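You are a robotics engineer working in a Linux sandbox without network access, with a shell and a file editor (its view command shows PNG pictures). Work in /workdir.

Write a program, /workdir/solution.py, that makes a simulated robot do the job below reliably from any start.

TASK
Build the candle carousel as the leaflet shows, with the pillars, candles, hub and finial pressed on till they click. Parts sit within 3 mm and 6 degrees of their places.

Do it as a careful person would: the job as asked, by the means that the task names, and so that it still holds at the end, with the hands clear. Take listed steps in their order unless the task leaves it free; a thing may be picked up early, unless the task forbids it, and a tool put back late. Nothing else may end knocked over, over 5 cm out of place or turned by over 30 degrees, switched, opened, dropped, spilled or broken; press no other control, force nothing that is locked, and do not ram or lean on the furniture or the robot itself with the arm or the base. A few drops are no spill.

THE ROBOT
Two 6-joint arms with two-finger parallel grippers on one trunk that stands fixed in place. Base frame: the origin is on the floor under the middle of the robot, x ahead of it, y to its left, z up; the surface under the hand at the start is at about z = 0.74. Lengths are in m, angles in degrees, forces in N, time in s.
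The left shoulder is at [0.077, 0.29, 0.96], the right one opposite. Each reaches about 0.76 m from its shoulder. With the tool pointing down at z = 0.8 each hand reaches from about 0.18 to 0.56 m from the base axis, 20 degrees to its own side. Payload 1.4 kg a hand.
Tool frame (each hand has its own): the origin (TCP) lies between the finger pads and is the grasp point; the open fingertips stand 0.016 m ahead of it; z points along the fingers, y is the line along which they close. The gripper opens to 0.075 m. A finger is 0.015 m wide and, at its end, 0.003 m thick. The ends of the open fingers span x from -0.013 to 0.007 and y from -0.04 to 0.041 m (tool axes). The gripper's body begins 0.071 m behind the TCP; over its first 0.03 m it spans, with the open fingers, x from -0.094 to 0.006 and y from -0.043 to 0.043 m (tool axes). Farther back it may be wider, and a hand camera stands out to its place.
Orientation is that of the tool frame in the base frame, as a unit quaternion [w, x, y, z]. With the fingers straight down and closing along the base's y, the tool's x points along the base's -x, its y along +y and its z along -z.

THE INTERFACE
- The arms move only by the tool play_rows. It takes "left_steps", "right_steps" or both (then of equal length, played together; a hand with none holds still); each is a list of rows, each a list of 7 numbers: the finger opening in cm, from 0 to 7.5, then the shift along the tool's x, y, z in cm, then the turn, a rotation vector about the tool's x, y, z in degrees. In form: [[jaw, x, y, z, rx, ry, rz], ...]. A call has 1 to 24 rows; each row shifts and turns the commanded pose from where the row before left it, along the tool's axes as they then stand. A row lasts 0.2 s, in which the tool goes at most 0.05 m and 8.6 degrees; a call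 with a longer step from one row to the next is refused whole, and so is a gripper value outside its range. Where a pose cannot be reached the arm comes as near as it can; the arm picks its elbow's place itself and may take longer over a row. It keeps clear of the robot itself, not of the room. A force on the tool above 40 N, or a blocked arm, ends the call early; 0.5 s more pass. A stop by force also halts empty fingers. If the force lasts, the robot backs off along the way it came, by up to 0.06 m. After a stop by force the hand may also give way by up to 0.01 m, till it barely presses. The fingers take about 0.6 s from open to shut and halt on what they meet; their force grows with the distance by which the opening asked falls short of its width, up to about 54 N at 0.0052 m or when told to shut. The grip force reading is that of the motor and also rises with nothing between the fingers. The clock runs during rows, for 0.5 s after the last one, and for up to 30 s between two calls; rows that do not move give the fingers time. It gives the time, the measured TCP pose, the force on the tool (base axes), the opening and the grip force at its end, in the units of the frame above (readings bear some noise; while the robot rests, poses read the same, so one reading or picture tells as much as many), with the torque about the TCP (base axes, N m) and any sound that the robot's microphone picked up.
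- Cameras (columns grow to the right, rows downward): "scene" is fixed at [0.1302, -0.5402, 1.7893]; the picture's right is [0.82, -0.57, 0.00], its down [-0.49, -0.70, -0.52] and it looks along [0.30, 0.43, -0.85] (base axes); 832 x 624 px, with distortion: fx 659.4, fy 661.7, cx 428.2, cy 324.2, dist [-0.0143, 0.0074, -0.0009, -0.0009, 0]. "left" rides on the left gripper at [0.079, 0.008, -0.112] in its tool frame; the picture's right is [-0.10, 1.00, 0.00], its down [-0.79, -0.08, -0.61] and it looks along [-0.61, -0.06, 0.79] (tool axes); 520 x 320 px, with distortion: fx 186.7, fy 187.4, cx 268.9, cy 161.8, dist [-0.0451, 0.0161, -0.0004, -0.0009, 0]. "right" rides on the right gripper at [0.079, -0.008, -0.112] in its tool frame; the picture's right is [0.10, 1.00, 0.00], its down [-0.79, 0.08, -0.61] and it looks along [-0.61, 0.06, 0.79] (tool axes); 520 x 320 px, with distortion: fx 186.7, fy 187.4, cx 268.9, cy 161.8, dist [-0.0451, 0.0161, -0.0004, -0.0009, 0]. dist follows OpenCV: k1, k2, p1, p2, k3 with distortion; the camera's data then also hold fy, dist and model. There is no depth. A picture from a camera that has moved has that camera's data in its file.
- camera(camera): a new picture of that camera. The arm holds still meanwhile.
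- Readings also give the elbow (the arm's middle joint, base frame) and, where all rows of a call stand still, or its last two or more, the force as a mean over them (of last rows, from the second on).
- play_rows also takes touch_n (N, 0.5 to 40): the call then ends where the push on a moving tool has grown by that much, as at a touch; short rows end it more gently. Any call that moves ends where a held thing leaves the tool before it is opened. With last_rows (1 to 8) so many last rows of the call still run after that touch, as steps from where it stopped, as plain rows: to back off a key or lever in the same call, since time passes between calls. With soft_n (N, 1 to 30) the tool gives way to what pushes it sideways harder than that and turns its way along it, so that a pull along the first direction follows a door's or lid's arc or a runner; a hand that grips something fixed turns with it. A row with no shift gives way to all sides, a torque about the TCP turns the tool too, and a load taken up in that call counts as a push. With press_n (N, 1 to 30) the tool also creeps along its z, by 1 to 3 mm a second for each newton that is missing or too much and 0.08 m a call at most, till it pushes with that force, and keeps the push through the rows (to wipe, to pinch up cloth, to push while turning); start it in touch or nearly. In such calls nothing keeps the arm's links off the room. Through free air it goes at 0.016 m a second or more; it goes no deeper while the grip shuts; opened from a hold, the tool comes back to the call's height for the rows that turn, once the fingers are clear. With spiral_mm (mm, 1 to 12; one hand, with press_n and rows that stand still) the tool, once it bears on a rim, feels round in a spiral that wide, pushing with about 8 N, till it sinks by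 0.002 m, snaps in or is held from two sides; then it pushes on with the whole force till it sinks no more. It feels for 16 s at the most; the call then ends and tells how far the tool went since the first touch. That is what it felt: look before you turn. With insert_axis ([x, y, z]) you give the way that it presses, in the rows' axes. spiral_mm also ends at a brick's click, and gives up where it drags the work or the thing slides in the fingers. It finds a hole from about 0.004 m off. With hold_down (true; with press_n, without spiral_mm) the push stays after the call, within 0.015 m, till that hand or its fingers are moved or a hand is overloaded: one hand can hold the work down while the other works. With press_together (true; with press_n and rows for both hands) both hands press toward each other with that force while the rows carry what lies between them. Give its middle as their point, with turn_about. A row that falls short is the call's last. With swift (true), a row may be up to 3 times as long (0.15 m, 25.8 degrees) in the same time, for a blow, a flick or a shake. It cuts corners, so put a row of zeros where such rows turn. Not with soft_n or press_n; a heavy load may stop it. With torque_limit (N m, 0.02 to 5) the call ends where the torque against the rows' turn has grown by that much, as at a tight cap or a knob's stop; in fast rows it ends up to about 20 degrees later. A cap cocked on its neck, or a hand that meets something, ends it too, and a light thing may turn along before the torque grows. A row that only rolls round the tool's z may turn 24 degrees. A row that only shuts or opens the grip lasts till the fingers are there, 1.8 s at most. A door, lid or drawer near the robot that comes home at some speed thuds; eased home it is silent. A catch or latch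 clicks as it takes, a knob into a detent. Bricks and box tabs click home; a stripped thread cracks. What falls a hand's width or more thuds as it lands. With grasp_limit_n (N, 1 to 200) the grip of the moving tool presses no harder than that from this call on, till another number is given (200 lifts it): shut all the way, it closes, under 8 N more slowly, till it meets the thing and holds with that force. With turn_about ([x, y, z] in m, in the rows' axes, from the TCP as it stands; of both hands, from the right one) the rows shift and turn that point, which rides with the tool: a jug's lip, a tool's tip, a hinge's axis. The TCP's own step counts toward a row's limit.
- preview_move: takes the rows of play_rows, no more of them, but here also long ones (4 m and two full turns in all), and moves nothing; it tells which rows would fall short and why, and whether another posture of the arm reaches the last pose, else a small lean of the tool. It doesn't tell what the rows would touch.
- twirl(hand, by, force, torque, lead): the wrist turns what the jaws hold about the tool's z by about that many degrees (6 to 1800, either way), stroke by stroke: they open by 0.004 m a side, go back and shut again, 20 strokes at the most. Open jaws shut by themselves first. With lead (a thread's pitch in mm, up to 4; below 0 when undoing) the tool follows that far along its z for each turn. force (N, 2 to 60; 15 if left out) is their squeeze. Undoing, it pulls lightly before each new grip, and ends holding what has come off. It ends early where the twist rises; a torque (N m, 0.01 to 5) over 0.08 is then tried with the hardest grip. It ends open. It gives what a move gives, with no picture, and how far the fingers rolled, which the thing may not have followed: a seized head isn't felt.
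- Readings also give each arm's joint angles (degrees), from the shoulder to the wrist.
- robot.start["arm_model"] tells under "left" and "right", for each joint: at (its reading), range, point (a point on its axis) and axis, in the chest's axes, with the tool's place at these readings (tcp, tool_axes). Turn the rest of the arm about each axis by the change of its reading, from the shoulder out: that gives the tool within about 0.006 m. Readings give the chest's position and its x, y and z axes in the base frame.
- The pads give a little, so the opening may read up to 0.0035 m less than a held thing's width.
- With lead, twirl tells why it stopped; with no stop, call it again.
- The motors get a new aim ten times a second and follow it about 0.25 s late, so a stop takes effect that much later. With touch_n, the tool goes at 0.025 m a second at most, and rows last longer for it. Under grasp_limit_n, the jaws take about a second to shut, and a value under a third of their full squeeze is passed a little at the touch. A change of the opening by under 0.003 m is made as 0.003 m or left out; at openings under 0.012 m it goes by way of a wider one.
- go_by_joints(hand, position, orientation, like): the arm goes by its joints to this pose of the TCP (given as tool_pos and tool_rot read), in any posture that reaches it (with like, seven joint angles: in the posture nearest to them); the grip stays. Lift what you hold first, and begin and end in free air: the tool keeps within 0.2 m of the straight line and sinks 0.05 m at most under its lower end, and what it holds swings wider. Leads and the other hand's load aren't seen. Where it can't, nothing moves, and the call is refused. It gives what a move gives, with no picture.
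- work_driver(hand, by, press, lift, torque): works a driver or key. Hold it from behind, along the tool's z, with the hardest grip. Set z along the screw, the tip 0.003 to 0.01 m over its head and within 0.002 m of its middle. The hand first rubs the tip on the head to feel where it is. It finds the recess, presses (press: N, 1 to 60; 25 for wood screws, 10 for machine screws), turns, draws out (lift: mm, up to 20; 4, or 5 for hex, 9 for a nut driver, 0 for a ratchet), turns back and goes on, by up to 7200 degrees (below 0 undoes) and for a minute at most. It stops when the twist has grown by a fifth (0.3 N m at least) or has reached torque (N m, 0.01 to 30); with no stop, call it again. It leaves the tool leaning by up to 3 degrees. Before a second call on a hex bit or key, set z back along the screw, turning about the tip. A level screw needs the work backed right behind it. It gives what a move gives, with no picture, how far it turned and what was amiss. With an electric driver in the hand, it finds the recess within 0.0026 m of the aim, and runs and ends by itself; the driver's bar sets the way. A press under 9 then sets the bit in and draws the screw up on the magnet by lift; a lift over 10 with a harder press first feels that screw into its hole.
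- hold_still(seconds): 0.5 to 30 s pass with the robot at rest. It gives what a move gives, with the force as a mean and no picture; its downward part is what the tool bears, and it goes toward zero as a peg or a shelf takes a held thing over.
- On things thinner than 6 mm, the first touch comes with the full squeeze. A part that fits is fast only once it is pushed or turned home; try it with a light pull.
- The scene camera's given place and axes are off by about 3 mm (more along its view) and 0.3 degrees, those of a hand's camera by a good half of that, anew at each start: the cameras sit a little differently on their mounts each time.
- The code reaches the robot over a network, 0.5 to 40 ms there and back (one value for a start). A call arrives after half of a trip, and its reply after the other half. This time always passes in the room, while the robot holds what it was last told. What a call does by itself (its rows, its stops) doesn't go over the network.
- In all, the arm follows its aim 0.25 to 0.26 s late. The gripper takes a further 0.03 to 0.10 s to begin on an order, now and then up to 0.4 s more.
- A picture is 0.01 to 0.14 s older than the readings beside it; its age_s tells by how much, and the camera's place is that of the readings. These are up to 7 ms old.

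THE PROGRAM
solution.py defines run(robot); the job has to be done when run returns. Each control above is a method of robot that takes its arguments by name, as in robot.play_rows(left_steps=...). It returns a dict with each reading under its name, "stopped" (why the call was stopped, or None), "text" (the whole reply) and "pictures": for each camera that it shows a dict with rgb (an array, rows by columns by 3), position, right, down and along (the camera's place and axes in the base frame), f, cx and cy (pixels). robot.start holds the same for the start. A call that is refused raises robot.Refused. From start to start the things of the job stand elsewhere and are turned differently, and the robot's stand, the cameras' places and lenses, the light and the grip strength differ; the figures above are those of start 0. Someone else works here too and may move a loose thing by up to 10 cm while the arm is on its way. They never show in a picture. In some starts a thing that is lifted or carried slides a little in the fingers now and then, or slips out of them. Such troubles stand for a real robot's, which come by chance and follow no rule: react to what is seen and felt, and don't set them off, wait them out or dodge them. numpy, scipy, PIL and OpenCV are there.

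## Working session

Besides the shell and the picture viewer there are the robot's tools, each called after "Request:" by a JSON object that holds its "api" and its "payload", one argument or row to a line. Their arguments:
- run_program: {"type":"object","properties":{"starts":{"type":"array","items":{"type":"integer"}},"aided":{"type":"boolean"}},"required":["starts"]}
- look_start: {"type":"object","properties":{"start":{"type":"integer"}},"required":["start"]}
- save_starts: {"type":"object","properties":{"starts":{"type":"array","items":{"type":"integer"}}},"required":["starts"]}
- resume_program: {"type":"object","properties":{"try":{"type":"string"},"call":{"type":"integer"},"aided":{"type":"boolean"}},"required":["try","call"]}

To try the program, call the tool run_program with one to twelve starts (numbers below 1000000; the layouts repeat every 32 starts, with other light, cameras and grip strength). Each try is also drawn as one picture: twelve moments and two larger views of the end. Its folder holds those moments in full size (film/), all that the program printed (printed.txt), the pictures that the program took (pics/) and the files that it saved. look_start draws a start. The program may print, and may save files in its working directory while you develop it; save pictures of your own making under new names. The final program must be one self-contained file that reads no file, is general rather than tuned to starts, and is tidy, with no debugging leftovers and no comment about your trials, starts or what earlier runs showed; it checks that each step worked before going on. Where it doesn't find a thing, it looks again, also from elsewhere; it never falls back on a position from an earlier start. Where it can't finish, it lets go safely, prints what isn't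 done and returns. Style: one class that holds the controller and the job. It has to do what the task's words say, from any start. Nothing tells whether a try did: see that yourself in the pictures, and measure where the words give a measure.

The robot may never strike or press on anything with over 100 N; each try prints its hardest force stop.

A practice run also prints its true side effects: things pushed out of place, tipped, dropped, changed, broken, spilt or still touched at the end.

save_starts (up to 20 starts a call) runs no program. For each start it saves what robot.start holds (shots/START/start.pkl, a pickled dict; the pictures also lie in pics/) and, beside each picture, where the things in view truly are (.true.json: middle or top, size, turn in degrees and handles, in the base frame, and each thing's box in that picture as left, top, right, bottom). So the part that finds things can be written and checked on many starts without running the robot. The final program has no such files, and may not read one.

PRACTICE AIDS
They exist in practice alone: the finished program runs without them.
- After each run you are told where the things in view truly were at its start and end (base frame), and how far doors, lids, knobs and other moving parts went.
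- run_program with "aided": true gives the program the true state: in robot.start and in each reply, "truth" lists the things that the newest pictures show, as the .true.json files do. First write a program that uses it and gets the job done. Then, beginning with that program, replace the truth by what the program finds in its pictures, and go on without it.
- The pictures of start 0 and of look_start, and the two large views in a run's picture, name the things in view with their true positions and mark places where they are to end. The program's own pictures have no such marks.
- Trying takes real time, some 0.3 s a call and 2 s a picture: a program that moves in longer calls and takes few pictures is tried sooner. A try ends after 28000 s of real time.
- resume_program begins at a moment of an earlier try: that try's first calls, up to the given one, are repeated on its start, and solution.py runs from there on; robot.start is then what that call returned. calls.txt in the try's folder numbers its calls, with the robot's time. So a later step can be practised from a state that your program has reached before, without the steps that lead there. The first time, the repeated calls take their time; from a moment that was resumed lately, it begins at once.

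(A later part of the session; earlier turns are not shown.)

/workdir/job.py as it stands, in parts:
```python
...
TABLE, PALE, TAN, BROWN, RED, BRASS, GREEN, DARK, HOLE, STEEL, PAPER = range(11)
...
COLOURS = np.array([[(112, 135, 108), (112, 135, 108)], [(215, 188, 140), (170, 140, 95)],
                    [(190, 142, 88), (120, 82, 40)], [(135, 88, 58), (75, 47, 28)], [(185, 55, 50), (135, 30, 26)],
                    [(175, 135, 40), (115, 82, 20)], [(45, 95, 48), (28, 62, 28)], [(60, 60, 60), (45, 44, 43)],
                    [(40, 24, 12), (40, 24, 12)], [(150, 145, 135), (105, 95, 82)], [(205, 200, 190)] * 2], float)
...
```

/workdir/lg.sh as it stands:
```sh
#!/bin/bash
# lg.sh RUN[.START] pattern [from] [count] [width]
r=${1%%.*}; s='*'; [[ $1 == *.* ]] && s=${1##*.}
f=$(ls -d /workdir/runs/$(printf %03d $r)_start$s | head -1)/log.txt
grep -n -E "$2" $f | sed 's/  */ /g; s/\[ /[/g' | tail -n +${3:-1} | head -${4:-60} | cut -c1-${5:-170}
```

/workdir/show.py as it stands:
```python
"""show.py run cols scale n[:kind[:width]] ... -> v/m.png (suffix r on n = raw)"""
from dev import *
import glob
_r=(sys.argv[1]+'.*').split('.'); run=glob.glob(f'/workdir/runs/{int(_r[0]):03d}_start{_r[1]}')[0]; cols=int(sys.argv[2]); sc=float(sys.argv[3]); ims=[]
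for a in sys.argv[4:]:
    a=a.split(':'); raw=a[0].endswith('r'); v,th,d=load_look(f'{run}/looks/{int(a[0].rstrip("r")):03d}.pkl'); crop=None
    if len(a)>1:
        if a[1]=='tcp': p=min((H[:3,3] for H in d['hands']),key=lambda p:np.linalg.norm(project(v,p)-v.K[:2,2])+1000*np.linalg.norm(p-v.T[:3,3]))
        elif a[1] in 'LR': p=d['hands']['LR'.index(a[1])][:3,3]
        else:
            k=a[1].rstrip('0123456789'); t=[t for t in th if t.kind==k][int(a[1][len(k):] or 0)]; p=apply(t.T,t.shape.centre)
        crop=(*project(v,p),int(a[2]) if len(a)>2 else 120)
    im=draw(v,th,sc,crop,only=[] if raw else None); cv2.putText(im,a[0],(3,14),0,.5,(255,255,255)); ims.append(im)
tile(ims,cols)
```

```bash
cd /workdir; export OMP_NUM_THREADS=1; ./lg.sh 52.69 'LOOK' 1 18 100 | tail -12; grep -n -B3 -A6 'SIGHT turntable 0.98' runs/052_start69/log.txt | cut -c1-160; python3 show.py 52.69 3 3 1:turntable:110 1r:turntable:110 2:turntable:110 
```

```text
45:[49] LOOK 8 right moved [-0.2 -1. -1.8 0.1 -0.1 -0.2] 2.14s vane 0.00/71
48:[57] LOOK 9 right moved [-0.2 -0.3 -0.5 0.3 0.2 0.2] 3.39s turn 0.43/149 fing 0.50/102
50:[63] LOOK 10 right moved [-0.1 1.9 -0.2 0.7 0.3 0.1] 1.05s turn 0.00/28 fing 0.39/111
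55:[67] LOOK 11 scene moved [0.8 -0.1 0.1 0. 0. 0. ] 3.36s rack 0.43/100 bloc 0.00/17 vane 0.04/68 t
63:[67] LOOK 12 scene moved [0.2 -0.1 -0. 0. 0. 0. ] 3.48s rack 0.45/100 turn 0.06/51 bloc 0.00/17
68:[90] LOOK 13 left moved [-0.5 1.1 -1.4 -0.1 -0.2 0.2] 1.69s 
70:[92] LOOK 14 left moved [-1.3 -2.1 -0.4 0. -0.1 -0. ] 1.31s 
73:[96] LOOK 15 left moved [-0.1 0.4 -1.2 0.2 0.1 -0.1] 0.98s leaf 0.18/20 vane 0.88/159
75:[101] LOOK 16 left moved [-0.6 1. -1.5 -0.3 0.1 0.1] 1.86s vane 0.94/162
77:[101] LOOK 17 scene moved [0.3 -0.1 -0.1 0. 0. 0. ] 3.43s rack 0.44/98 turn 0.06/53 bloc 0.00/17
81:[107] LOOK 18 left moved [0.5 -0. 0.3 0. 0. -0.1] 1.70s 
86:[107] LOOK 19 scene moved [0.2 -0.3 -0.2 0. 0. 0. ] 3.92s rack 0.43/99 turn 0.05/53 bloc 0.00/17
232-[241]    STEP turntable
233-[241] LOOK 52 scene moved [ 0.1  0.   0.  -0.   0.   0. ] 4.21s yoke 0.18/201 pill 0.07/17 cand 0.00/17 fini 0.50/20
234-[241]    DOUBT yoke 0.18/201 0.07 1.00 [ 593.  -266.9  740.1]
235:[241]    SIGHT turntable 0.98 new [ 330.9 -440.5  737.6] False 
236-[241]    DOUBT pillar 0.07/17 0.02 0.97 [ 350.6 -238.7  749.8]
237-[241]    DOUBT candle 0.00/17 0.03 0.65 [ 295.7 -237.6  746. ]
238-[241]    DOUBT finial 0.50/20 0.38 1.00 [227.3 -46.1 748.4]
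239-[241]    MOVE turntable right cost 0.7 from [ 331.  -440.5  737.3] to base [453.7 -11.3 744.4] grip [  0.   0. 100.] [-0.5  0.  -0.9]    [0. 1. 0.]
240-[248] LOOK 53 right moved [-0.   0.5  0.4  0.1 -0.1  0.2] 1.00s 
241-[248]    DOUBT turntable 0.83/152 0.07 0.93 [ 330.3 -440.6  740.4]Traceback (most recent call last):
  File "/workdir/show.py", line 6, in <module>
    a=a.split(':'); raw=a[0].endswith('r'); v,th,d=load_look(f'{run}/looks/{int(a[0].rstrip("r")):03d}.pkl'); crop=None
                                                   ~~~~~~~~~^^^^^^^^^^^^^^^^^^^^^^^^^^^^^^^^^^^^^^^^^^^^^^^^
  File "/workdir/dev.py", line 113, in load_look
    d=pickle.load(open(path,'rb')); v=View(d['image'].astype(np.float32),d['K'],d['dist'],Frame(d['T'])); th=[];k=0
                  ~~~~^^^^^^^^^^^
FileNotFoundError: [Errno 2] No such file or directory: '/workdir/runs/052_start69/looks/001.pkl'
```

View /workdir/v/m.png

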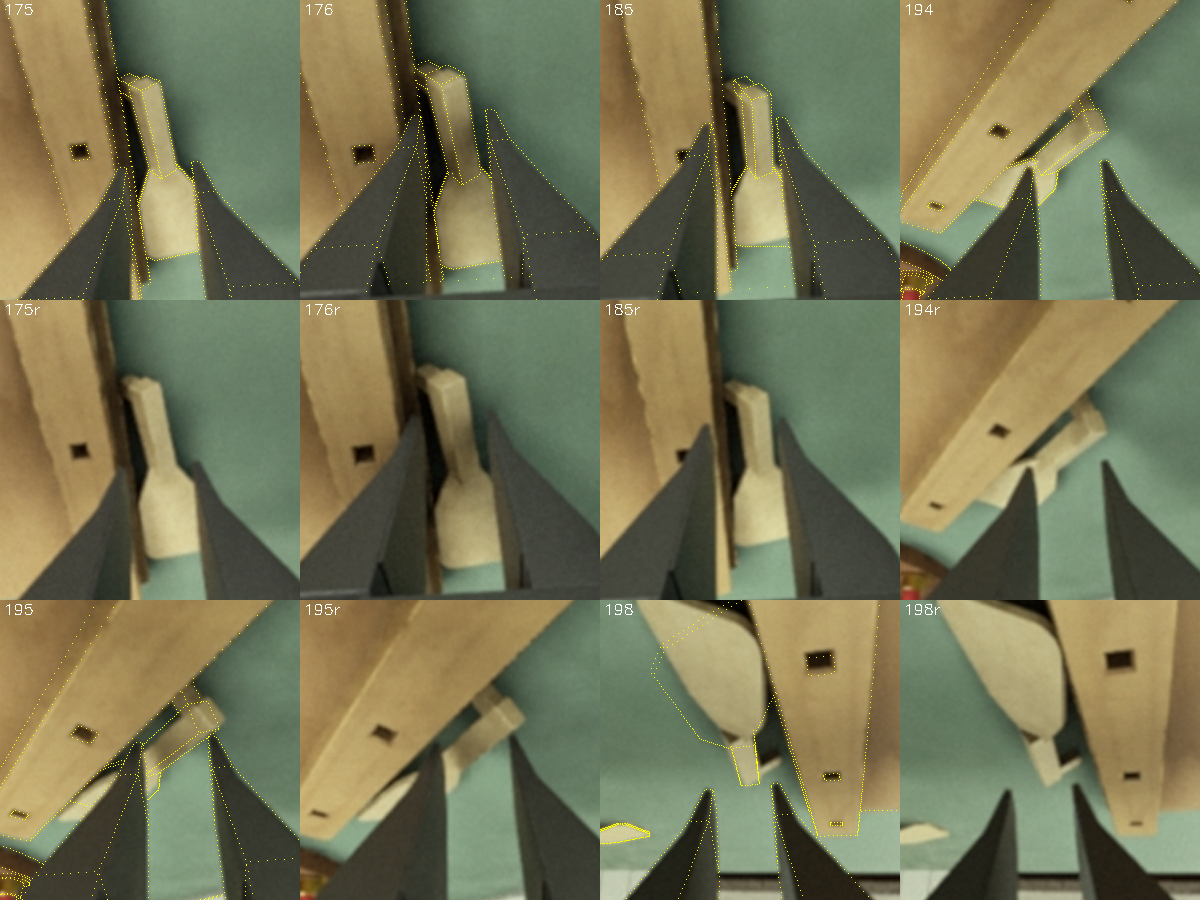

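```bash
cd /workdir; export OMP_NUM_THREADS=1; ./lg.sh 52.69 'LOOK' 1 28 260 | cut -c1-250 | awk '{print $1,$2,$3,$4,$12,$13,$14,$15,$16,$17,$18,$19,$20,$21,$22,$23,$24,$25}' | head -30; python3 show.py 52.69 3 2.5 11:turntable:150 11r:turntable:150 9:turntable:150 
```

```text
20:[20] LOOK 2 scene ] 2.27s rack 0.34/139 turn 0.00/48 bloc 0.00/17 vane 0.02/56    
30:[27] LOOK 3 left 3.54s vane 0.07/60           
35:[31] LOOK 4 left ] 3.37s vane 0.00/34          
38:[35] LOOK 5 left 1.45s             
39:[38] LOOK 6 left 1.34s tray 0.51/100 vane 0.04/79         
43:[46] LOOK 7 right 3.23s turn 0.45/31 fing 0.53/102         
45:[49] LOOK 8 right 2.14s vane 0.00/71           
48:[57] LOOK 9 right 3.39s turn 0.43/149 fing 0.50/102         
50:[63] LOOK 10 right 1.05s turn 0.00/28 fing 0.39/111         
55:[67] LOOK 11 scene ] 3.36s rack 0.43/100 bloc 0.00/17 vane 0.04/68 turn 0.09/51    
63:[67] LOOK 12 scene ] 3.48s rack 0.45/100 turn 0.06/51 bloc 0.00/17      
68:[90] LOOK 13 left 1.69s             
70:[92] LOOK 14 left ] 1.31s            
73:[96] LOOK 15 left 0.98s leaf 0.18/20 vane 0.88/159         
75:[101] LOOK 16 left 1.86s vane 0.94/162           
77:[101] LOOK 17 scene ] 3.43s rack 0.44/98 turn 0.06/53 bloc 0.00/17      
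81:[107] LOOK 18 left 1.70s             
86:[107] LOOK 19 scene ] 3.92s rack 0.43/99 turn 0.05/53 bloc 0.00/17      
90:[107] LOOK 20 scene ] 2.93s rack 0.45/96 turn 0.08/54 bloc 0.00/21      
95:[125] LOOK 21 right 1.33s cand 0.14/29 turn 0.43/154         
99:[127] LOOK 22 right 1.60s turn 0.41/153 cand 0.05/28         
106:[131] LOOK 23 scene ] 3.46s bloc 0.27/46 cand 0.38/45        
111:[135] LOOK 24 right 1.49s fing 0.48/102           
113:[135] LOOK 25 scene ] 4.80s cand 0.00/16 rack 0.52/150 bloc 0.53/46      
118:[141] LOOK 26 scene ] 3.41s rack 0.38/95 bloc 0.00/19        
123:[146] LOOK 27 right 3.76s fini 0.54/29 fing 0.55/111         
126:[146] LOOK 28 scene ] 3.93s pill 0.52/39          
130:[154] LOOK 29 scene ] 1.99s rack 0.38/90 bloc 0.00/16 cand 0.28/16      
```

View /workdir/v/m.png

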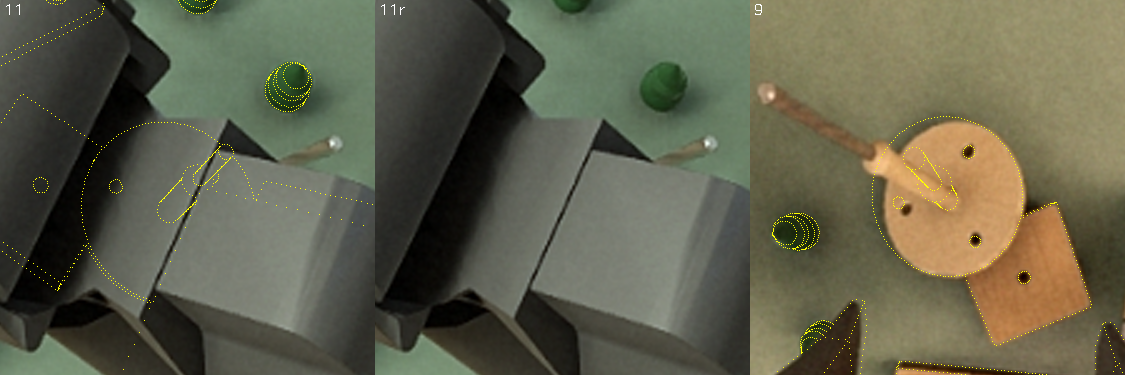

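```bash
cd /workdir; cat src/d2_detect.py; sed -n 1,60p src/c_camera.py
```

```text
from d_fit import *
# ---------------------------------------------------------------- searching pictures by colour

# A material, then means and spreads of log(red / green), log(green / blue) and log(green).
TINTS = [(TABLE, -0.18, 0.20, 4.95, 0.035, 0.04, 0.25), (TABLE, -0.16, 0.28, 4.5, 0.05, 0.07, 0.3),
         (PALE, 0.05, 0.29, 5.29, 0.035, 0.04, 0.2), (PALE, 0.11, 0.42, 4.9, 0.05, 0.09, 0.3),
         (TAN, 0.16, 0.42, 5.03, 0.035, 0.05, 0.2), (TAN, 0.21, 0.54, 4.45, 0.04, 0.07, 0.35),
         (BROWN, 0.27, 0.36, 4.58, 0.05, 0.06, 0.25), (BROWN, 0.33, 0.48, 4.05, 0.06, 0.08, 0.35),
         (RED, 0.55, 0.12, 4.6, 0.2, 0.08, 0.35), (RED, 1.0, 0.22, 3.8, 0.22, 0.08, 0.35),
         (BRASS, 0.3, 1.1, 4.35, 0.14, 0.28, 0.45), (GREEN, -0.44, 0.5, 4.15, 0.1, 0.12, 0.4),
         (DARK, 0, 0.12, 3.9, 0.05, 0.09, 0.6), (PAPER, 0.02, 0.14, 5.2, 0.035, 0.055, 0.25)]
ALL_ROUND = np.arange(24) * 15 * DEG
SYMMETRY = {"vane": ALL_ROUND[:1], "yoke": THIRDS, "base": THIRDS, "turntable": THIRDS, "hub": SIXTHS,
            "tray": ALL_ROUND[::12], "block": ALL_ROUND[::6], "rack": ALL_ROUND[::12], "leaflet": ALL_ROUND[:1]}


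def share_table():
    """For each colour, in steps of four, how much it tells for each material."""
    red, green, blue = np.log(np.mgrid[2:256:4, 2:256:4, 2:256:4].astype(np.float32) + 8)
    features = np.stack([red - green, green - blue, green], -1)
    table = np.zeros((64, 64, 64, len(COLOURS)), np.float32)
    for material, *numbers in TINTS:
        table[..., material] += np.exp(-0.5 * (((features - numbers[:3]) / numbers[3:]) ** 2).sum(-1)) / np.prod(numbers[3:])
    return ((table / (table.sum(-1, keepdims=True) + 1)) ** 0.5).reshape(-1, len(COLOURS))


def resting(kind, roll, pitch):
    R = about(Y, pitch * DEG) @ about(X, roll * DEG)
    return pose(Z * (TABLE_Z - (SHAPES[kind].edge_points @ R[2]).min()), R)


SHARES = share_table()
# Roll and pitch in which things rest: as they are laid out, and as they may also land after a fall.
RESTS = dict.fromkeys(SHAPES, [(0, 0)]) | {
    "turntable": [(0, 25), (0, 0)], "tree": [(0, 0), (0, 97.5), (0, 60)], "pillar": [(0, 90)], "candle": [(0, 90)],
    "finial": [(0, 85)], "vane": [(-30, 8), (0, 0), (-25, -6), (-25, 18)]}
FALLS = {"turntable": [(0, 106)], "candle": [(0, 0)], "finial": [(0, 0)], "hub": [(0, 56), (0, 90), (0, 155)],
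         "vane": [(164, 0), (-76, -5), (134, 0)], "yoke": [(160, 0), (180, 20)]}
SOCKETS = {kind: [("rack", pose(np.array([x, y, z]) * MM)) for x in rows for y in RACK_COLUMNS]
           for kind, rows, z in (("pillar", (-55, 55), 10), ("tree", (-55, 55), 10.7), ("candle", (0,), 6))}
SOCKETS["turntable"] = [("block", pose(Z * 4.5 * MM))]
SOCKETS["vane"] = [("tray", pose(np.array([*at, 24.3]) * MM) @ spin(a)) for at in TRAY_HOLES for a in ALL_ROUND[::6]]


def sunflower(count):
    """Points spread evenly over a disc of radius 1."""
    steps = np.arange(count) + 0.5
    return np.sqrt(steps / count)[:, None] * np.c_[np.cos(2.4 * steps), np.sin(2.4 * steps)]


DIRECTIONS = np.c_[unit(sunflower(90)) * np.sqrt(1 - np.linspace(-0.99, 0.99, 90) ** 2)[:, None], np.linspace(-0.99, 0.99, 90)]


@functools.cache
def surface(kind):
    """Patches of a thing's outside: middles, materials, and the areas they show toward each of DIRECTIONS."""
    shape, hits = SHAPES[kind], []
    solids = [(shape, pose())] + [(SHAPES["candle"], at) for name, at in SOCKETS["candle"] if name == kind]
    for k, toward in enumerate(DIRECTIONS):
        eye = shape.centre + 5 * toward
        rays = unit(shape.radius * sunflower(1200) @ swing(Z, toward)[:, :2].T - 5 * toward)
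        depth, owner, material, _ = cast(solids, eye, rays)
        hits.append(np.c_[eye + np.minimum(depth, 9)[:, None] * rays, material, np.full(len(rays), k)][owner >= 0])
    hits, area = np.vstack(hits), math.pi * shape.radius ** 2 / 1200
    cells = np.c_[hits[:, :3] / math.sqrt(len(hits) * area / len(DIRECTIONS) / 40), hits[:, 3]].round()
    _, first, cell = np.unique(cells @ [1, 1e2, 1e4, 1e6], return_index=True, return_inverse=True)
    areas = np.zeros((len(DIRECTIONS), len(first)), np.float32)
    np.add.at(areas, (hits[:, 4].astype(int), cell), area)
    middles = np.stack([np.bincount(cell, column) for column in hits.T[:3]], 1) / np.bincount(cell)[:, None]
    return np.float32(middles), hits[first, 3].astype(int), areas


def colour_codes(view):
    """Each pixel's row in SHARES."""
    if "codes" not in view.cache:
        view.cache["codes"] = (np.clip(view.image, 0, 255).astype(np.int32) >> 2) @ [4096, 64, 1]
    return view.cache["codes"]


@dataclass
class Canvas:
    """What the known things should look like in a picture, at half its resolution; DARK where it cannot be told."""
    view: View
    rays: np.ndarray
    depth: np.ndarray
    material: np.ndarray


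def make_canvas(view, things, table):
    pixels = np.mgrid[0.5:view.image.shape[1]:2, 0.5:view.image.shape[0]:2].T
    eye, rays = view.T[:3, 3], pixel_rays(view, pixels).reshape(*pixels.shape[:2], 3)
    depth = (TABLE_Z - eye[2]) / np.minimum(rays[..., 2], -1e-3)
    spots = eye[:2] + depth[..., None] * rays[..., :2]
    canvas = Canvas(view, rays, depth, np.where(((spots > table[0]) & (spots < table[1])).all(-1), TABLE, DARK))
    paint(canvas, things)
    return canvas


def paint(canvas, things):
    depth, _, material, _ = cast([(thing.shape, thing.T) for thing in things], canvas.view.T[:3, 3],
                                 canvas.rays.reshape(-1, 3))
    nearer = depth < canvas.depth.ravel()
    canvas.depth.ravel()[nearer] = depth[nearer]
    canvas.material.ravel()[nearer] = np.where(material > GREEN, DARK, material)[nearer]


def gains_at(canvas, u, v, material):
    """How much better these pixels fit a material than they fit what is known, and which of them can tell."""
    codes, known = colour_codes(canvas.view)[v, u], canvas.material[v >> 1, u >> 1]
    telling = known != DARK
    return (SHARES[codes, material] - SHARES[codes, known]) * telling, telling


def colour_fit(canvas, kind, poses):
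    """For each pose of a thing, in pixels: what it would gain, its area in sight, and its whole area."""
    points, materials, areas = surface(kind)
    view, local = canvas.view, (inv(canvas.view.T) @ poses).astype(np.float32)
    x, y, z = spots = np.moveaxis(local[:, :3, :3] @ points.T + local[:, :3, 3:], 1, 0)
    toward = -unit((spots.mean(2).T[:, None] @ local[:, :3, :3])[:, 0])
    blend, depth = np.exp(40 * (toward @ np.float32(DIRECTIONS.T) - 1)), np.sqrt(x * x + y * y + z * z)
    area = blend / blend.sum(1, keepdims=True) @ areas * depth * float(view.K[0, 0]) ** 2 / np.maximum(z, 0.03) ** 3
    pixels = to_pixels(view, np.moveaxis(spots, 0, -1))
    inside = in_picture(view, pixels, 0)
    u, v = ((pixels[..., k] * inside + 0.5).astype(int) for k in (0, 1))
    gains, telling = gains_at(canvas, u, v, materials)
    seen = area * (inside & telling & (depth < canvas.depth[v >> 1, u >> 1] + 25 * MM))
    return (seen * gains).sum(1), seen.sum(1), area.sum(1)


def alike(kind, A, B):
    """Whether two poses of a thing are about the same, but for its symmetry."""
    probes = SHAPES[kind].edge_points[::len(SHAPES[kind].edge_points) // 8].T
    apart = (A @ spin(SYMMETRY.get(kind, ALL_ROUND)) - B)[:, :3] @ np.vstack([probes, np.ones(probes.shape[1])])
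    return np.linalg.norm(apart, axis=1).max(1).min() < 6 * MM + 0.1 * SHAPES[kind].radius


def main_material(kind):
    _, materials, areas = surface(kind)
    return np.bincount(materials, areas.sum(0)).argmax()


def blobs(canvas, kind):
    """Patches of pixels, largest first, that have a thing's colour and are not accounted for."""
    rows, columns = np.ogrid[:canvas.view.image.shape[0], :canvas.view.image.shape[1]]
    gains = cv2.blur(gains_at(canvas, columns, rows, main_material(kind))[0], (3, 3))
    core = cv2.erode(gains, np.ones((2, 2))) > 0.5
    labels = cv2.connectedComponents(cv2.dilate(np.uint8(core), np.ones((3, 3))))[1] * core
    sizes = np.bincount(labels.ravel())[1:]
    for label in np.argsort(-sizes)[:10]:
        v, u = np.nonzero(labels == label + 1)
        area = sizes[label] * (np.median(canvas.depth[v >> 1, u >> 1]) / canvas.view.K[0, 0]) ** 2
        if area > 0.12 * surface(kind)[2].sum(1).mean():
            yield np.c_[u, v]


def guesses(canvas, kind, rests, perching, blob, rng):
    """Poses in which a thing that lies about would account for a patch of pixels."""
    (points, materials, _), eye, count = surface(kind), canvas.view.T[:3, 3], 700
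    seeds, points = rng.choice(blob, count), points[materials == main_material(kind)]
    rays = pixel_rays(canvas.view, seeds)
    under = np.minimum(eye[2] + canvas.depth[seeds[:, 1] >> 1, seeds[:, 0] >> 1] * rays[:, 2] - TABLE_Z, 38 * MM)
    ways = rng.integers(len(rests), size=count)
    yaws = rng.uniform(-1, 1, count) * (0.3 if kind == "leaflet" else math.pi)
    poses = spin(yaws) @ np.array([resting(kind, *angles) for angles in rests])[ways]
    poses[:, 2, 3] += under * perching
    marks = np.einsum("nij,nj->ni", poses[:, :3, :3], rng.choice(points, count)) + poses[:, :3, 3]
    poses[:, :3, 3] += eye + rays * (marks[:, 2:] - eye[2]) / rays[:, 2:] - marks
    order = np.argsort(-colour_fit(canvas, kind, poses)[0])
    niches = np.unique((10 * ways + yaws // (math.pi / 4))[order], return_index=True)[1]
    poses = poses[order[np.union1d(np.sort(niches)[:20], range(6))]]
    size, centre = points.std(0).max() * 2, pose(points.mean(0))
    for scale in (0.3, 0.2, 0.14, 0.09, 0.06, 0.04, 0.025):
        steps = rng.normal(size=(len(poses), 12, 6)) * [size, size, 0, 0, 0, 1.5] * scale * (np.arange(12) > 0)[:, None]
        trials = nudged((poses @ centre)[:, None], steps) @ inv(centre)
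        gains = colour_fit(canvas, kind, trials.reshape(-1, 4, 4))[0].reshape(len(poses), -1)
        poses = trials[np.arange(len(poses)), gains.argmax(1)][np.argsort(-gains.max(1))[:max(10, len(poses) - 3)]]
    return list(poses)


FLAT = ("leaflet", "base", "tray", "rack", "block", "yoke", "hub")
PERCHING = ("vane", "tree", "pillar", "candle", "finial", "hub")
TURNS = {"base": np.arange(8, 120, 8), "tray": [90], "rack": [90], "turntable": np.arange(15, 120, 15), "hub": [20, 40]}


def nearest_turn(T, near, turns):
    """Pose T spun as close to `near` as it gets: by one of some even turns, or by any angle if there are none."""
    turn = yaw_of(inv(T) @ near)
    return T @ spin(turn if turns is None else turn - wrap(turn, 2 * math.pi / len(turns)))
from b2_parts import *
# ---------------------------------------------------------------- frames and cameras


@dataclass(eq=False)
class Frame:
    """A pose in a parent frame: an anchor, nudged by an error that has its rows in the joint estimate.

    A frame with a shape is a thing; `seat` is the place in the carousel that the thing fills.
    """
    anchor: np.ndarray
    parent: "Frame" = None
    kind: str = ""
    shape: Shape = None
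    rows: np.ndarray = field(default_factory=lambda: np.zeros(0, int))
    error: np.ndarray = field(default_factory=lambda: np.zeros(0))
    basis: np.ndarray = field(default_factory=lambda: np.zeros((6, 0)))
    seat: object = None
    play: np.ndarray = None

    @property
    def local(self):
        return nudged(self.anchor, self.basis @ self.error) if len(self.error) else self.anchor

    @property
    def T(self):
        return self.local if self.parent is None else self.parent.T @ self.local


def spread(shift, turn, height=None, yaw=None):
    """Standard deviations from mm and degrees; height and yaw may differ from the rest."""
    return np.array([shift * MM, shift * MM, (shift if height is None else height) * MM,
                     turn * DEG, turn * DEG, (turn if yaw is None else yaw) * DEG])


def lineage(frame):
    """The frame and its ancestors, each with its parent's and its own pose in the base frame."""
    above = lineage(frame.parent) if frame.parent is not None else []
    outer = above[0][2] if above else np.eye(4)
    return [(frame, outer, outer @ frame.local)] + above


@dataclass(eq=False)
class View:
    """One picture with its lens and its camera (axes: right, down, along)."""
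    image: np.ndarray
    K: np.ndarray
    dist: np.ndarray
    camera: Frame
    cache: dict = field(default_factory=dict)

    @property
    def T(self):
        return self.camera.T


def camera_pose(picture):
    u, _, v = np.linalg.svd(np.column_stack([picture[axis] for axis in ("right", "down", "along")]))
    return pose(picture["position"], u @ v)
```

```bash
cd /workdir; sed -n 60,117p src/c_camera.py; sed -n 1,150p src/f_control.py
```

```text
def balanced(rgb):
    """The picture with exposure and colour cast evened out on the table top."""
    image = np.asarray(rgb, np.float32)
    few = image[::4, ::4].reshape(-1, 3) + 1
    greenness = np.log(few[:, 1] ** 2 / (few[:, 0] * few[:, 2]))
    top = few[(greenness > 0.25) & (greenness < 0.7) & (few[:, 1] > 1.03 * few[:, 0]) & (few[:, 1] > 60)]
    return image * (COLOURS[TABLE, 0] / np.median(top, 0)).astype(np.float32) if len(top) > 100 else image


def make_view(picture, camera):
    K = np.array([[picture["f"], 0, picture["cx"]], [0, picture.get("fy", picture["f"]), picture["cy"]], [0, 0, 1]])
    return View(balanced(picture["rgb"]), K, np.array(picture.get("dist", np.zeros(5)), float), camera)


def to_pixels(view, local):
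    """Pixels of points given in the camera's axes; points behind it land outside the picture."""
    depth = np.maximum(local[..., 2], 1e-3)
    x, y = np.clip(local[..., 0] / depth, -2.2, 2.2), np.clip(local[..., 1] / depth, -2.2, 2.2)
    x = np.where(depth > 5e-3, x, 2.2)
    (k1, k2, p1, p2, k3), ((fx, _, cx), (_, fy, cy), _) = view.dist.tolist(), view.K.tolist()
    r = x * x + y * y
    radial = 1 + r * (k1 + r * (k2 + r * k3))
    u = fx * (x * radial + 2 * p1 * x * y + p2 * (r + 2 * x * x)) + cx
    v = fy * (y * radial + p1 * (r + 2 * y * y) + 2 * p2 * x * y) + cy
    return np.stack([u, v], -1)


def project(view, points):
    return to_pixels(view, apply(inv(view.T), points))


def pixel_rays(view, pixels):
    flat = cv2.undistortPoints(np.asarray(pixels, float).reshape(-1, 1, 2), view.K, view.dist).reshape(-1, 2)
    return unit(np.c_[flat, np.ones(len(flat))]) @ view.T[:3, :3].T


def in_picture(view, pixels, border=3):
    height, width = view.image.shape[:2]
    u, v = pixels[..., 0], pixels[..., 1]
    return (u >= border) & (v >= border) & (u <= width - 1 - border) & (v <= height - 1 - border)


def sample(image, pixels):
    """Bilinear samples of an image at an array of pixels."""
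    flat = pixels.reshape(-1, 2).astype(np.float32)
    grid = np.resize(flat, (len(flat) // 256 + 1, 256, 2))
    values = cv2.remap(image, grid, None, cv2.INTER_LINEAR, borderMode=cv2.BORDER_REPLICATE)
    return values.reshape(-1, *image.shape[2:])[:len(flat)].reshape(pixels.shape[:-1] + image.shape[2:])


def gradients(view, blur):
    """Colour gradients along the picture's columns and rows."""
    if blur not in view.cache:
        smooth = cv2.GaussianBlur(view.image, (0, 0), blur)
        view.cache[blur] = [cv2.Scharr(smooth, -1, *order) / 32 for order in ((1, 0), (0, 1))]
    return view.cache[blur]
from e_body import *
# ---------------------------------------------------------------- the controller and the job

WIDE, EMPTY = 0.075, 0.003
TOUCHING = np.array([20, 20, 7.5])     # force readings that the joints' friction does not explain
MOST_LEAD = 0.228                    # of the command over the tool, beyond which the arm counts as blocked
POKE, REGRIP = 60 * DEG, 4.0     # the rotor's turn by one poke, and the cost of gripping anew
SURVEY = ((0.22, 0.12), (0.1, 0.1), (0.12, 0.44), (0.36, 0.42))     # from the table's near edge and to the side
KIT = {"leaflet": 1, "base": 1, "tray": 1, "rack": 1, "yoke": 1, "turntable": 1, "block": 1, "hub": 1, "pillar": 3,
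       "candle": 3, "vane": 6, "tree": 3, "finial": 1}


class Trouble(Exception):
    """A step that did not work as planned."""


@dataclass(eq=False)
class Arm:
    name: str
    foot: np.ndarray
    hand: Frame                 # anchored at the reading
    camera: Frame
    fingers: list
    command: np.ndarray
    jaw: float = WIDE
    opening: float = WIDE
    joints: np.ndarray = None
    force: np.ndarray = None
    load: Frame = None
    wish: Place = None          # where the load is to go


@dataclass(order=True)
class Sighting:
    """A pose that a picture suggests for a thing, with the share of its edges that are seen there."""
    merit: float = 0
    share: float = 0
    T: np.ndarray = field(default=None, compare=False)
    holder: Frame = field(default=None, compare=False)
    size: int = field(default=0, compare=False)
    hits: float = field(default=0, compare=False)


@dataclass
class Station:
    """A place for a part, after a turn of the rotor: by arm and grip, the cost of holding it there and the tool's pose."""
    place: Place
    turn: float
    penalty: float
    costs: np.ndarray
    tools: np.ndarray


@dataclass(eq=False)
class Move:
    """One carry of a part to a place, after a turn of the rotor, or a touch with a fingertip.

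    `hold` is the tool's pose: for a carry in the part's frame, for a touch in the room.
    """
    cost: float = np.inf
    part: Frame = None
    arm: Arm = None
    grip: Grip = None
    hold: np.ndarray = None
    place: Place = None
    turn: float = 0.0

    def __lt__(self, other):
        return self.cost < other.cost


class Carousel:
    """Finds the kit's parts, builds the carousel from them and checks each step."""

    def __init__(self, robot):
        self.robot = robot
        self.state, self.covariance, self.used = np.zeros(330), np.zeros((330, 330)), 0
        self.things, self.robot_parts, self.snaps, self.pops = [], [], 0, 0
        self.arms = [self.make_arm(name, robot.start) for name in HANDS]
        self.scene = self.track(Frame(camera_pose(robot.start["pictures"]["scene"])), spread(3, 0.3, 4))
        self.kit = [Frame(pose(), None, kind, SHAPES[kind]) for kind, count in KIT.items() for _ in range(count)]
        self.table, self.rng, self.tried = np.array([(0.35, -0.5), (0.8, 0.6)]), np.random.default_rng(0), []
        self.probe, self.fallen, self.restless, self.served, self.homes = Frame(pose()), set(), set(), set(), set()
        self.pressings, self.patience, self.setbacks, self.attempt, self.failures = {}, 40, 0, pose(), []
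        self.seats = {kind: [Place(self.first(host), at, depth, force) for at in poses]
                      for kind, (host, poses, depth, force) in SEATS.items()}
        self.read(robot.start)

    def first(self, kind):
        return next(thing for thing in self.kit if thing.kind == kind)

    def riders(self, thing):
        """The thing and the known things that move with it."""
        return [rider for rider in self.things if any(frame is thing for frame, _, _ in lineage(rider))]

    def other(self, arm):
        return self.arms[1 - self.arms.index(arm)]

    def make_arm(self, name, start):
        reading = tool_pose(start, name)
        hand = self.track(Frame(reading), ARM_SPREAD)
        hand.error[6:10] = SAG
        camera = self.track(Frame(inv(reading) @ camera_pose(start["pictures"][name]), hand), spread(1.8, 0.2))
        fingers = [Frame(pose(), hand, "finger", shape) for shape in FINGER_SHAPES]
        self.robot_parts += fingers + [Frame(pose(), hand, "palm", PALM_SHAPE)]
        foot = np.add(start["chest position"], start["arm_model"][name]["point"][0])
        return Arm(name, foot, hand, camera, fingers, reading)

    # ------------------------------------------------------------ the joint estimate

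    def track(self, frame, deviations):
        """Let the frame's error start afresh at zero with these standard deviations."""
        if not len(frame.rows):
            frame.rows = np.arange(self.used, self.used + len(deviations))
            frame.error, frame.basis = self.state[self.used:self.used + len(deviations)], np.eye(6, len(deviations))
            self.used += len(deviations)
        frame.error[:] = self.covariance[frame.rows] = self.covariance[:, frame.rows] = 0
        self.loosen(frame, deviations)
        return frame

    def loosen(self, frame, deviations):
        self.covariance[frame.rows, frame.rows] += deviations ** 2

    def assume(self, thing, T, parent, deviations, pivot=None):
        """Take the thing to have pose T and to move with that parent; it may be turned about its pivot."""
        thing.parent, thing.anchor = parent, T if parent is None else inv(parent.T) @ T
        self.track(thing, deviations)
        thing.basis[:3, 3:] = skew(thing.anchor[:3, :3] @ (thing.shape.centre if pivot is None else pivot))

    def doubt(self, frame):
        """Standard deviations of the frame's pose in its parent."""
        return np.sqrt(np.diag(frame.basis @ self.covariance[np.ix_(frame.rows, frame.rows)] @ frame.basis.T))

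    def fit(self, views, wanted, free, reaches, prior=None):
        """Move the free frames till the wanted things' outlines lie on the pictures' edges.

        Returns the outlines, and the rows and information with which `learn` narrows the covariance.
        """
        rows = np.concatenate([frame.rows for frame in free])
        prior = self.state.copy() if prior is None else prior
        spread_of, found, information = self.covariance[np.ix_(rows, rows)], [], np.zeros((len(rows), len(rows)))
        for stage, reach in enumerate(reaches):
            if stage % 2 == 0:
                found = [o for view in views for o in outlines(view, wanted, self.things + self.robot_parts, reach=reach)]
            for _ in range(2 if found else 0):
                rates, offsets, trust = edge_equations(found, free, reach)
                drift = (self.state - prior)[rows]
                offsets = offsets + rates @ drift
                for scale in (reach, 0.5 * reach, max(0.6, 0.3 * reach)):
                    weight = trust / (1 + ((offsets - rates @ drift) / scale) ** 2) ** 2 / max(1, reach / 2) ** 2
```

```bash
cd /workdir; export OMP_NUM_THREADS=1; ls runs/052_start69/pics | head -12; cat > /tmp/b.py <<'E'
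import sys,glob,json; sys.path.insert(0,'/workdir')
from job import *
np.set_printoptions(precision=2,suppress=True,linewidth=190)
print(COLOURS[TABLE,0])
for d in sorted(glob.glob('/workdir/runs/05[02]_start*')):
    out=[]
    for cam in ('scene','left','right'):
        fs=sorted(glob.glob(d+f'/pics/*_{cam}.png')); rs=[]
        for f in fs[::max(1,len(fs)//12)]:
            im=cv2.imread(f)[...,::-1].astype(np.float32); few=im[::4,::4].reshape(-1,3)+1
            g=np.log(few[:,1]**2/(few[:,0]*few[:,2])); sel=(g>.25)&(g<.7)&(few[:,1]>1.03*few[:,0])&(few[:,1]>60)
            m=np.median(few[sel],0) if sel.sum()>100 else np.full(3,np.nan)
            rs.append([np.log(m[0]/m[1]),np.log(m[1]/m[2]),m[1],sel.mean()])
        rs=np.array(rs); out.append('%s rg %.2f±%.2f gb %.2f±%.2f G %3.0f±%2.0f f %.2f'%(cam[0],*np.c_[np.nanmedian(rs,0),np.nanstd(rs,0)].ravel()[:7]))
    print(d[-11:],' | '.join(out))
E
python3 /tmp/b.py
```

```text
000_left.json
000_left.png
000_right.json
000_right.png
000_scene.json
000_scene.png
001_scene.json
001_scene.png
005_scene.json
005_scene.png
008_left.json
008_left.png
[112. 135. 108.]
/050_start0 s rg -0.09±0.00 gb 0.22±0.01 G 134± 2 f 0.25 | l rg -0.08±0.01 gb 0.22±0.01 G 132±10 f 0.15 | r rg -0.11±0.01 gb 0.18±0.01 G 118± 8 f 0.19
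/050_start1 s rg -0.10±0.00 gb 0.24±0.01 G 122± 1 f 0.26 | l rg -0.10±0.01 gb 0.20±0.01 G 132±13 f 0.22 | r rg -0.10±0.01 gb 0.23±0.01 G 117±10 f 0.28
050_start19 s rg -0.15±0.00 gb 0.18±0.00 G 133± 1 f 0.34 | l rg -0.10±0.01 gb 0.21±0.01 G 132± 6 f 0.16 | r rg -0.11±0.01 gb 0.20±0.02 G 148±15 f 0.21
050_start20 s rg -0.12±0.00 gb 0.22±0.00 G 126± 1 f 0.35 | l rg -0.09±0.01 gb 0.21±0.01 G 132± 7 f 0.22 | r rg -0.11±0.00 gb 0.22±0.02 G 133±11 f 0.28
050_start24 s rg -0.16±0.00 gb 0.18±0.00 G 139± 1 f 0.39 | l rg -0.10±0.01 gb 0.19±0.01 G 135±10 f 0.21 | r rg -0.12±0.01 gb 0.18±0.01 G 135±10 f 0.21
050_start25 s rg -0.10±0.01 gb 0.19±0.01 G 130± 1 f 0.21 | l rg -0.11±0.01 gb 0.18±0.01 G 147± 9 f 0.16 | r rg -0.18±0.01 gb 0.15±0.01 G 118± 5 f 0.25
050_start26 s rg -0.08±0.00 gb 0.27±0.01 G 134± 1 f 0.35 | l rg -0.18±0.01 gb 0.18±0.01 G 113±10 f 0.17 | r rg -0.12±0.01 gb 0.23±0.01 G 112±13 f 0.19
050_start27 s rg -0.10±0.00 gb 0.20±0.00 G 164± 2 f 0.31 | l rg -0.11±0.01 gb 0.21±0.01 G 135± 8 f 0.27 | r rg -0.04±0.01 gb 0.27±0.02 G  96±18 f 0.01
050_start28 s rg -0.10±0.00 gb 0.22±0.00 G 129± 2 f 0.34 | l rg -0.07±0.01 gb 0.25±0.01 G 120± 9 f 0.21 | r rg -0.08±0.01 gb 0.23±0.01 G 125±10 f 0.33
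050_start29 s rg -0.14±0.00 gb 0.20±0.00 G 124± 1 f 0.37 | l rg -0.12±0.01 gb 0.19±0.01 G 121±14 f 0.18 | r rg -0.13±0.01 gb 0.19±0.01 G 118± 8 f 0.24
050_start30 s rg -0.12±0.00 gb 0.20±0.01 G 124± 1 f 0.28 | l rg -0.14±0.01 gb 0.18±0.01 G 142± 8 f 0.22 | r rg -0.10±0.01 gb 0.24±0.02 G 121± 6 f 0.24
050_start31 s rg -0.15±0.00 gb 0.19±0.00 G 119± 1 f 0.36 | l rg -0.12±0.01 gb 0.20±0.01 G 115±12 f 0.20 | r rg -0.09±0.01 gb 0.21±0.01 G 110± 8 f 0.12
052_start66 s rg -0.13±0.00 gb 0.24±0.00 G 132± 1 f 0.41 | l rg -0.11±0.01 gb 0.23±0.01 G 134± 7 f 0.22 | r rg -0.17±0.00 gb 0.20±0.01 G 123± 9 f 0.25
052_start67 s rg -0.11±0.00 gb 0.21±0.00 G 138± 1 f 0.35 | l rg -0.15±0.00 gb 0.16±0.01 G 129±12 f 0.28 | r rg -0.09±0.01 gb 0.19±0.01 G 130±11 f 0.21
052_start68 s rg -0.13±0.00 gb 0.18±0.00 G 118± 1 f 0.25 | l rg -0.19±0.01 gb 0.15±0.01 G 132± 8 f 0.23 | r rg -0.10±0.01 gb 0.21±0.01 G 122± 8 f 0.24
052_start69 s rg -0.09±0.00 gb 0.23±0.00 G 129± 3 f 0.26 | l rg -0.08±0.01 gb 0.22±0.01 G 141± 7 f 0.25 | r rg nan±nan gb nan±nan G nan±nan f 0.00
052_start70 s rg -0.10±0.00 gb 0.23±0.01 G 121± 1 f 0.36 | l rg -0.11±0.01 gb 0.20±0.01 G 140±13 f 0.22 | r rg -0.12±0.00 gb 0.20±0.01 G 144± 9 f 0.28
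052_start71 s rg -0.12±0.00 gb 0.19±0.00 G 138± 1 f 0.26 | l rg -0.13±0.01 gb 0.19±0.02 G 119± 7 f 0.19 | r rg -0.10±0.01 gb 0.21±0.01 G 117±12 f 0.25
052_start73 s rg -0.14±0.00 gb 0.18±0.00 G 134± 1 f 0.32 | l rg -0.13±0.01 gb 0.17±0.01 G 136±10 f 0.19 | r rg -0.13±0.01 gb 0.17±0.01 G 126±11 f 0.21
052_start75 s rg -0.12±0.00 gb 0.22±0.00 G 124± 2 f 0.39 | l rg -0.12±0.01 gb 0.20±0.01 G 132±12 f 0.25 | r rg -0.15±0.01 gb 0.19±0.01 G 118±12 f 0.26
052_start76 s rg -0.12±0.00 gb 0.22±0.00 G 126± 1 f 0.37 | l rg -0.12±0.01 gb 0.20±0.01 G 118± 9 f 0.12 | r rg -0.12±0.01 gb 0.19±0.01 G 109± 9 f 0.23
052_start77 s rg -0.10±0.00 gb 0.23±0.01 G 128± 1 f 0.29 | l rg -0.11±0.01 gb 0.22±0.01 G 119±14 f 0.22 | r rg -0.15±0.02 gb 0.20±0.01 G 121± 7 f 0.36
052_start78 s rg -0.15±0.00 gb 0.19±0.00 G 123± 2 f 0.28 | l rg -0.10±0.01 gb 0.21±0.01 G 124± 8 f 0.23 | r rg -0.12±0.01 gb 0.17±0.01 G 123± 9 f 0.21
052_start79 s rg -0.08±0.01 gb 0.22±0.01 G 113± 1 f 0.32 | l rg -0.14±0.01 gb 0.17±0.01 G 129±12 f 0.21 | r rg -0.13±0.01 gb 0.18±0.01 G 120± 9 f 0.26/tmp/b.py:14: RuntimeWarning: All-NaN slice encountered
  rs=np.array(rs); out.append('%s rg %.2f±%.2f gb %.2f±%.2f G %3.0f±%2.0f f %.2f'%(cam[0],*np.c_[np.nanmedian(rs,0),np.nanstd(rs,0)].ravel()[:7]))
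numpy/lib/_nanfunctions_impl.py:2015: RuntimeWarning: Degrees of freedom <= 0 for slice.
  var = nanvar(a, axis=axis, dtype=dtype, out=out, ddof=ddof,
```

```bash
cd /workdir; export OMP_NUM_THREADS=1; cat > /tmp/b.py <<'E'
import sys,glob,json; sys.path.insert(0,'/workdir')
from job import *
np.set_printoptions(precision=2,suppress=True,linewidth=190)
def sel(few):
    r,g,b=np.log(few).T
    greenness=2*g-r-b
    return (greenness>0.23)&(greenness<0.6)&(r-g<0.07)&(g-b<0.42)&(g>4)
rows=[]
for d in sorted(glob.glob('/workdir/runs/0[45][0-9]_start*'))[-70:]:
    for cam in ('scene','left','right'):
        fs=sorted(glob.glob(d+f'/pics/*_{cam}.png')); rs=[]
        if len(fs)<8: continue
        for f in fs[::max(1,len(fs)//16)]:
            im=cv2.imread(f)[...,::-1].astype(np.float32); few=im[::4,::4].reshape(-1,3)+1
            s=sel(few); m=np.median(few[s],0) if s.sum()>100 else np.full(3,np.nan)
            rs.append([np.log(m[0]/m[1]),np.log(m[1]/m[2]),m[1],s.mean()])
        rs=np.array(rs); med=np.nanmedian(rs,0); rows.append((d[-11:],cam,*med,*np.nanmax(np.abs(rs-med),0)[:2],rs[:,3].min()))
A=np.array([r[2:] for r in rows]); print(len(A)); print('min',A.min(0)); print('max',A.max(0)); print('greenness',np.percentile(A[:,1]-A[:,0],[0,1,10,50,90,100]),'rg sd',A[:,0].std())
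for k in np.argsort(-A[:,4])[:8]: print(rows[k][:2],A[k])
for k in np.argsort(-A[:,0])[:5]: print(rows[k][:2],A[k])
for k in np.argsort(A[:,0])[:3]: print(rows[k][:2],A[k])
E
python3 /tmp/b.py
```

```text
170
min [-0.2   0.15 92.    0.07  0.    0.    0.  ]
max [  0.03   0.31 165.     0.46   0.22   0.14   0.4 ]
greenness [0.27 0.28 0.29 0.31 0.35 0.38] rg sd 0.03183295555763588
('050_start26', 'left') [ -0.17   0.18 116.     0.18   0.22   0.14   0.04]
('/041_start4', 'right') [ -0.14   0.23 114.     0.22   0.14   0.05   0.16]
('052_start77', 'right') [ -0.15   0.2  120.     0.34   0.1    0.04   0.12]
('049_start17', 'right') [ -0.11   0.22 120.5    0.26   0.09   0.04   0.04]
('049_start18', 'right') [ -0.09   0.19 113.     0.22   0.06   0.06   0.01]
('050_start26', 'right') [ -0.11   0.23 113.     0.19   0.06   0.03   0.08]
('050_start27', 'right') [  0.01   0.28 121.     0.18   0.05   0.03   0.02]
('043_start12', 'right') [ -0.13   0.19 125.     0.15   0.05   0.02   0.08]
('048_start49', 'scene') [  0.03   0.31 113.     0.24   0.01   0.01   0.23]
('052_start69', 'right') [  0.03   0.31 130.     0.23   0.02   0.02   0.01]
('050_start27', 'right') [  0.01   0.28 121.     0.18   0.05   0.03   0.02]
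('048_start51', 'scene') [ -0.05   0.25 120.     0.33   0.01   0.01   0.33]
('043_start16', 'right') [ -0.05   0.22 119.     0.19   0.04   0.02   0.08]
('049_start23', 'right') [ -0.2    0.17 126.5    0.31   0.04   0.03   0.18]
('052_start68', 'left') [ -0.19   0.15 127.5    0.24   0.01   0.03   0.07]
('049_start18', 'scene') [ -0.18   0.16 134.     0.44   0.01   0.01   0.38]
```

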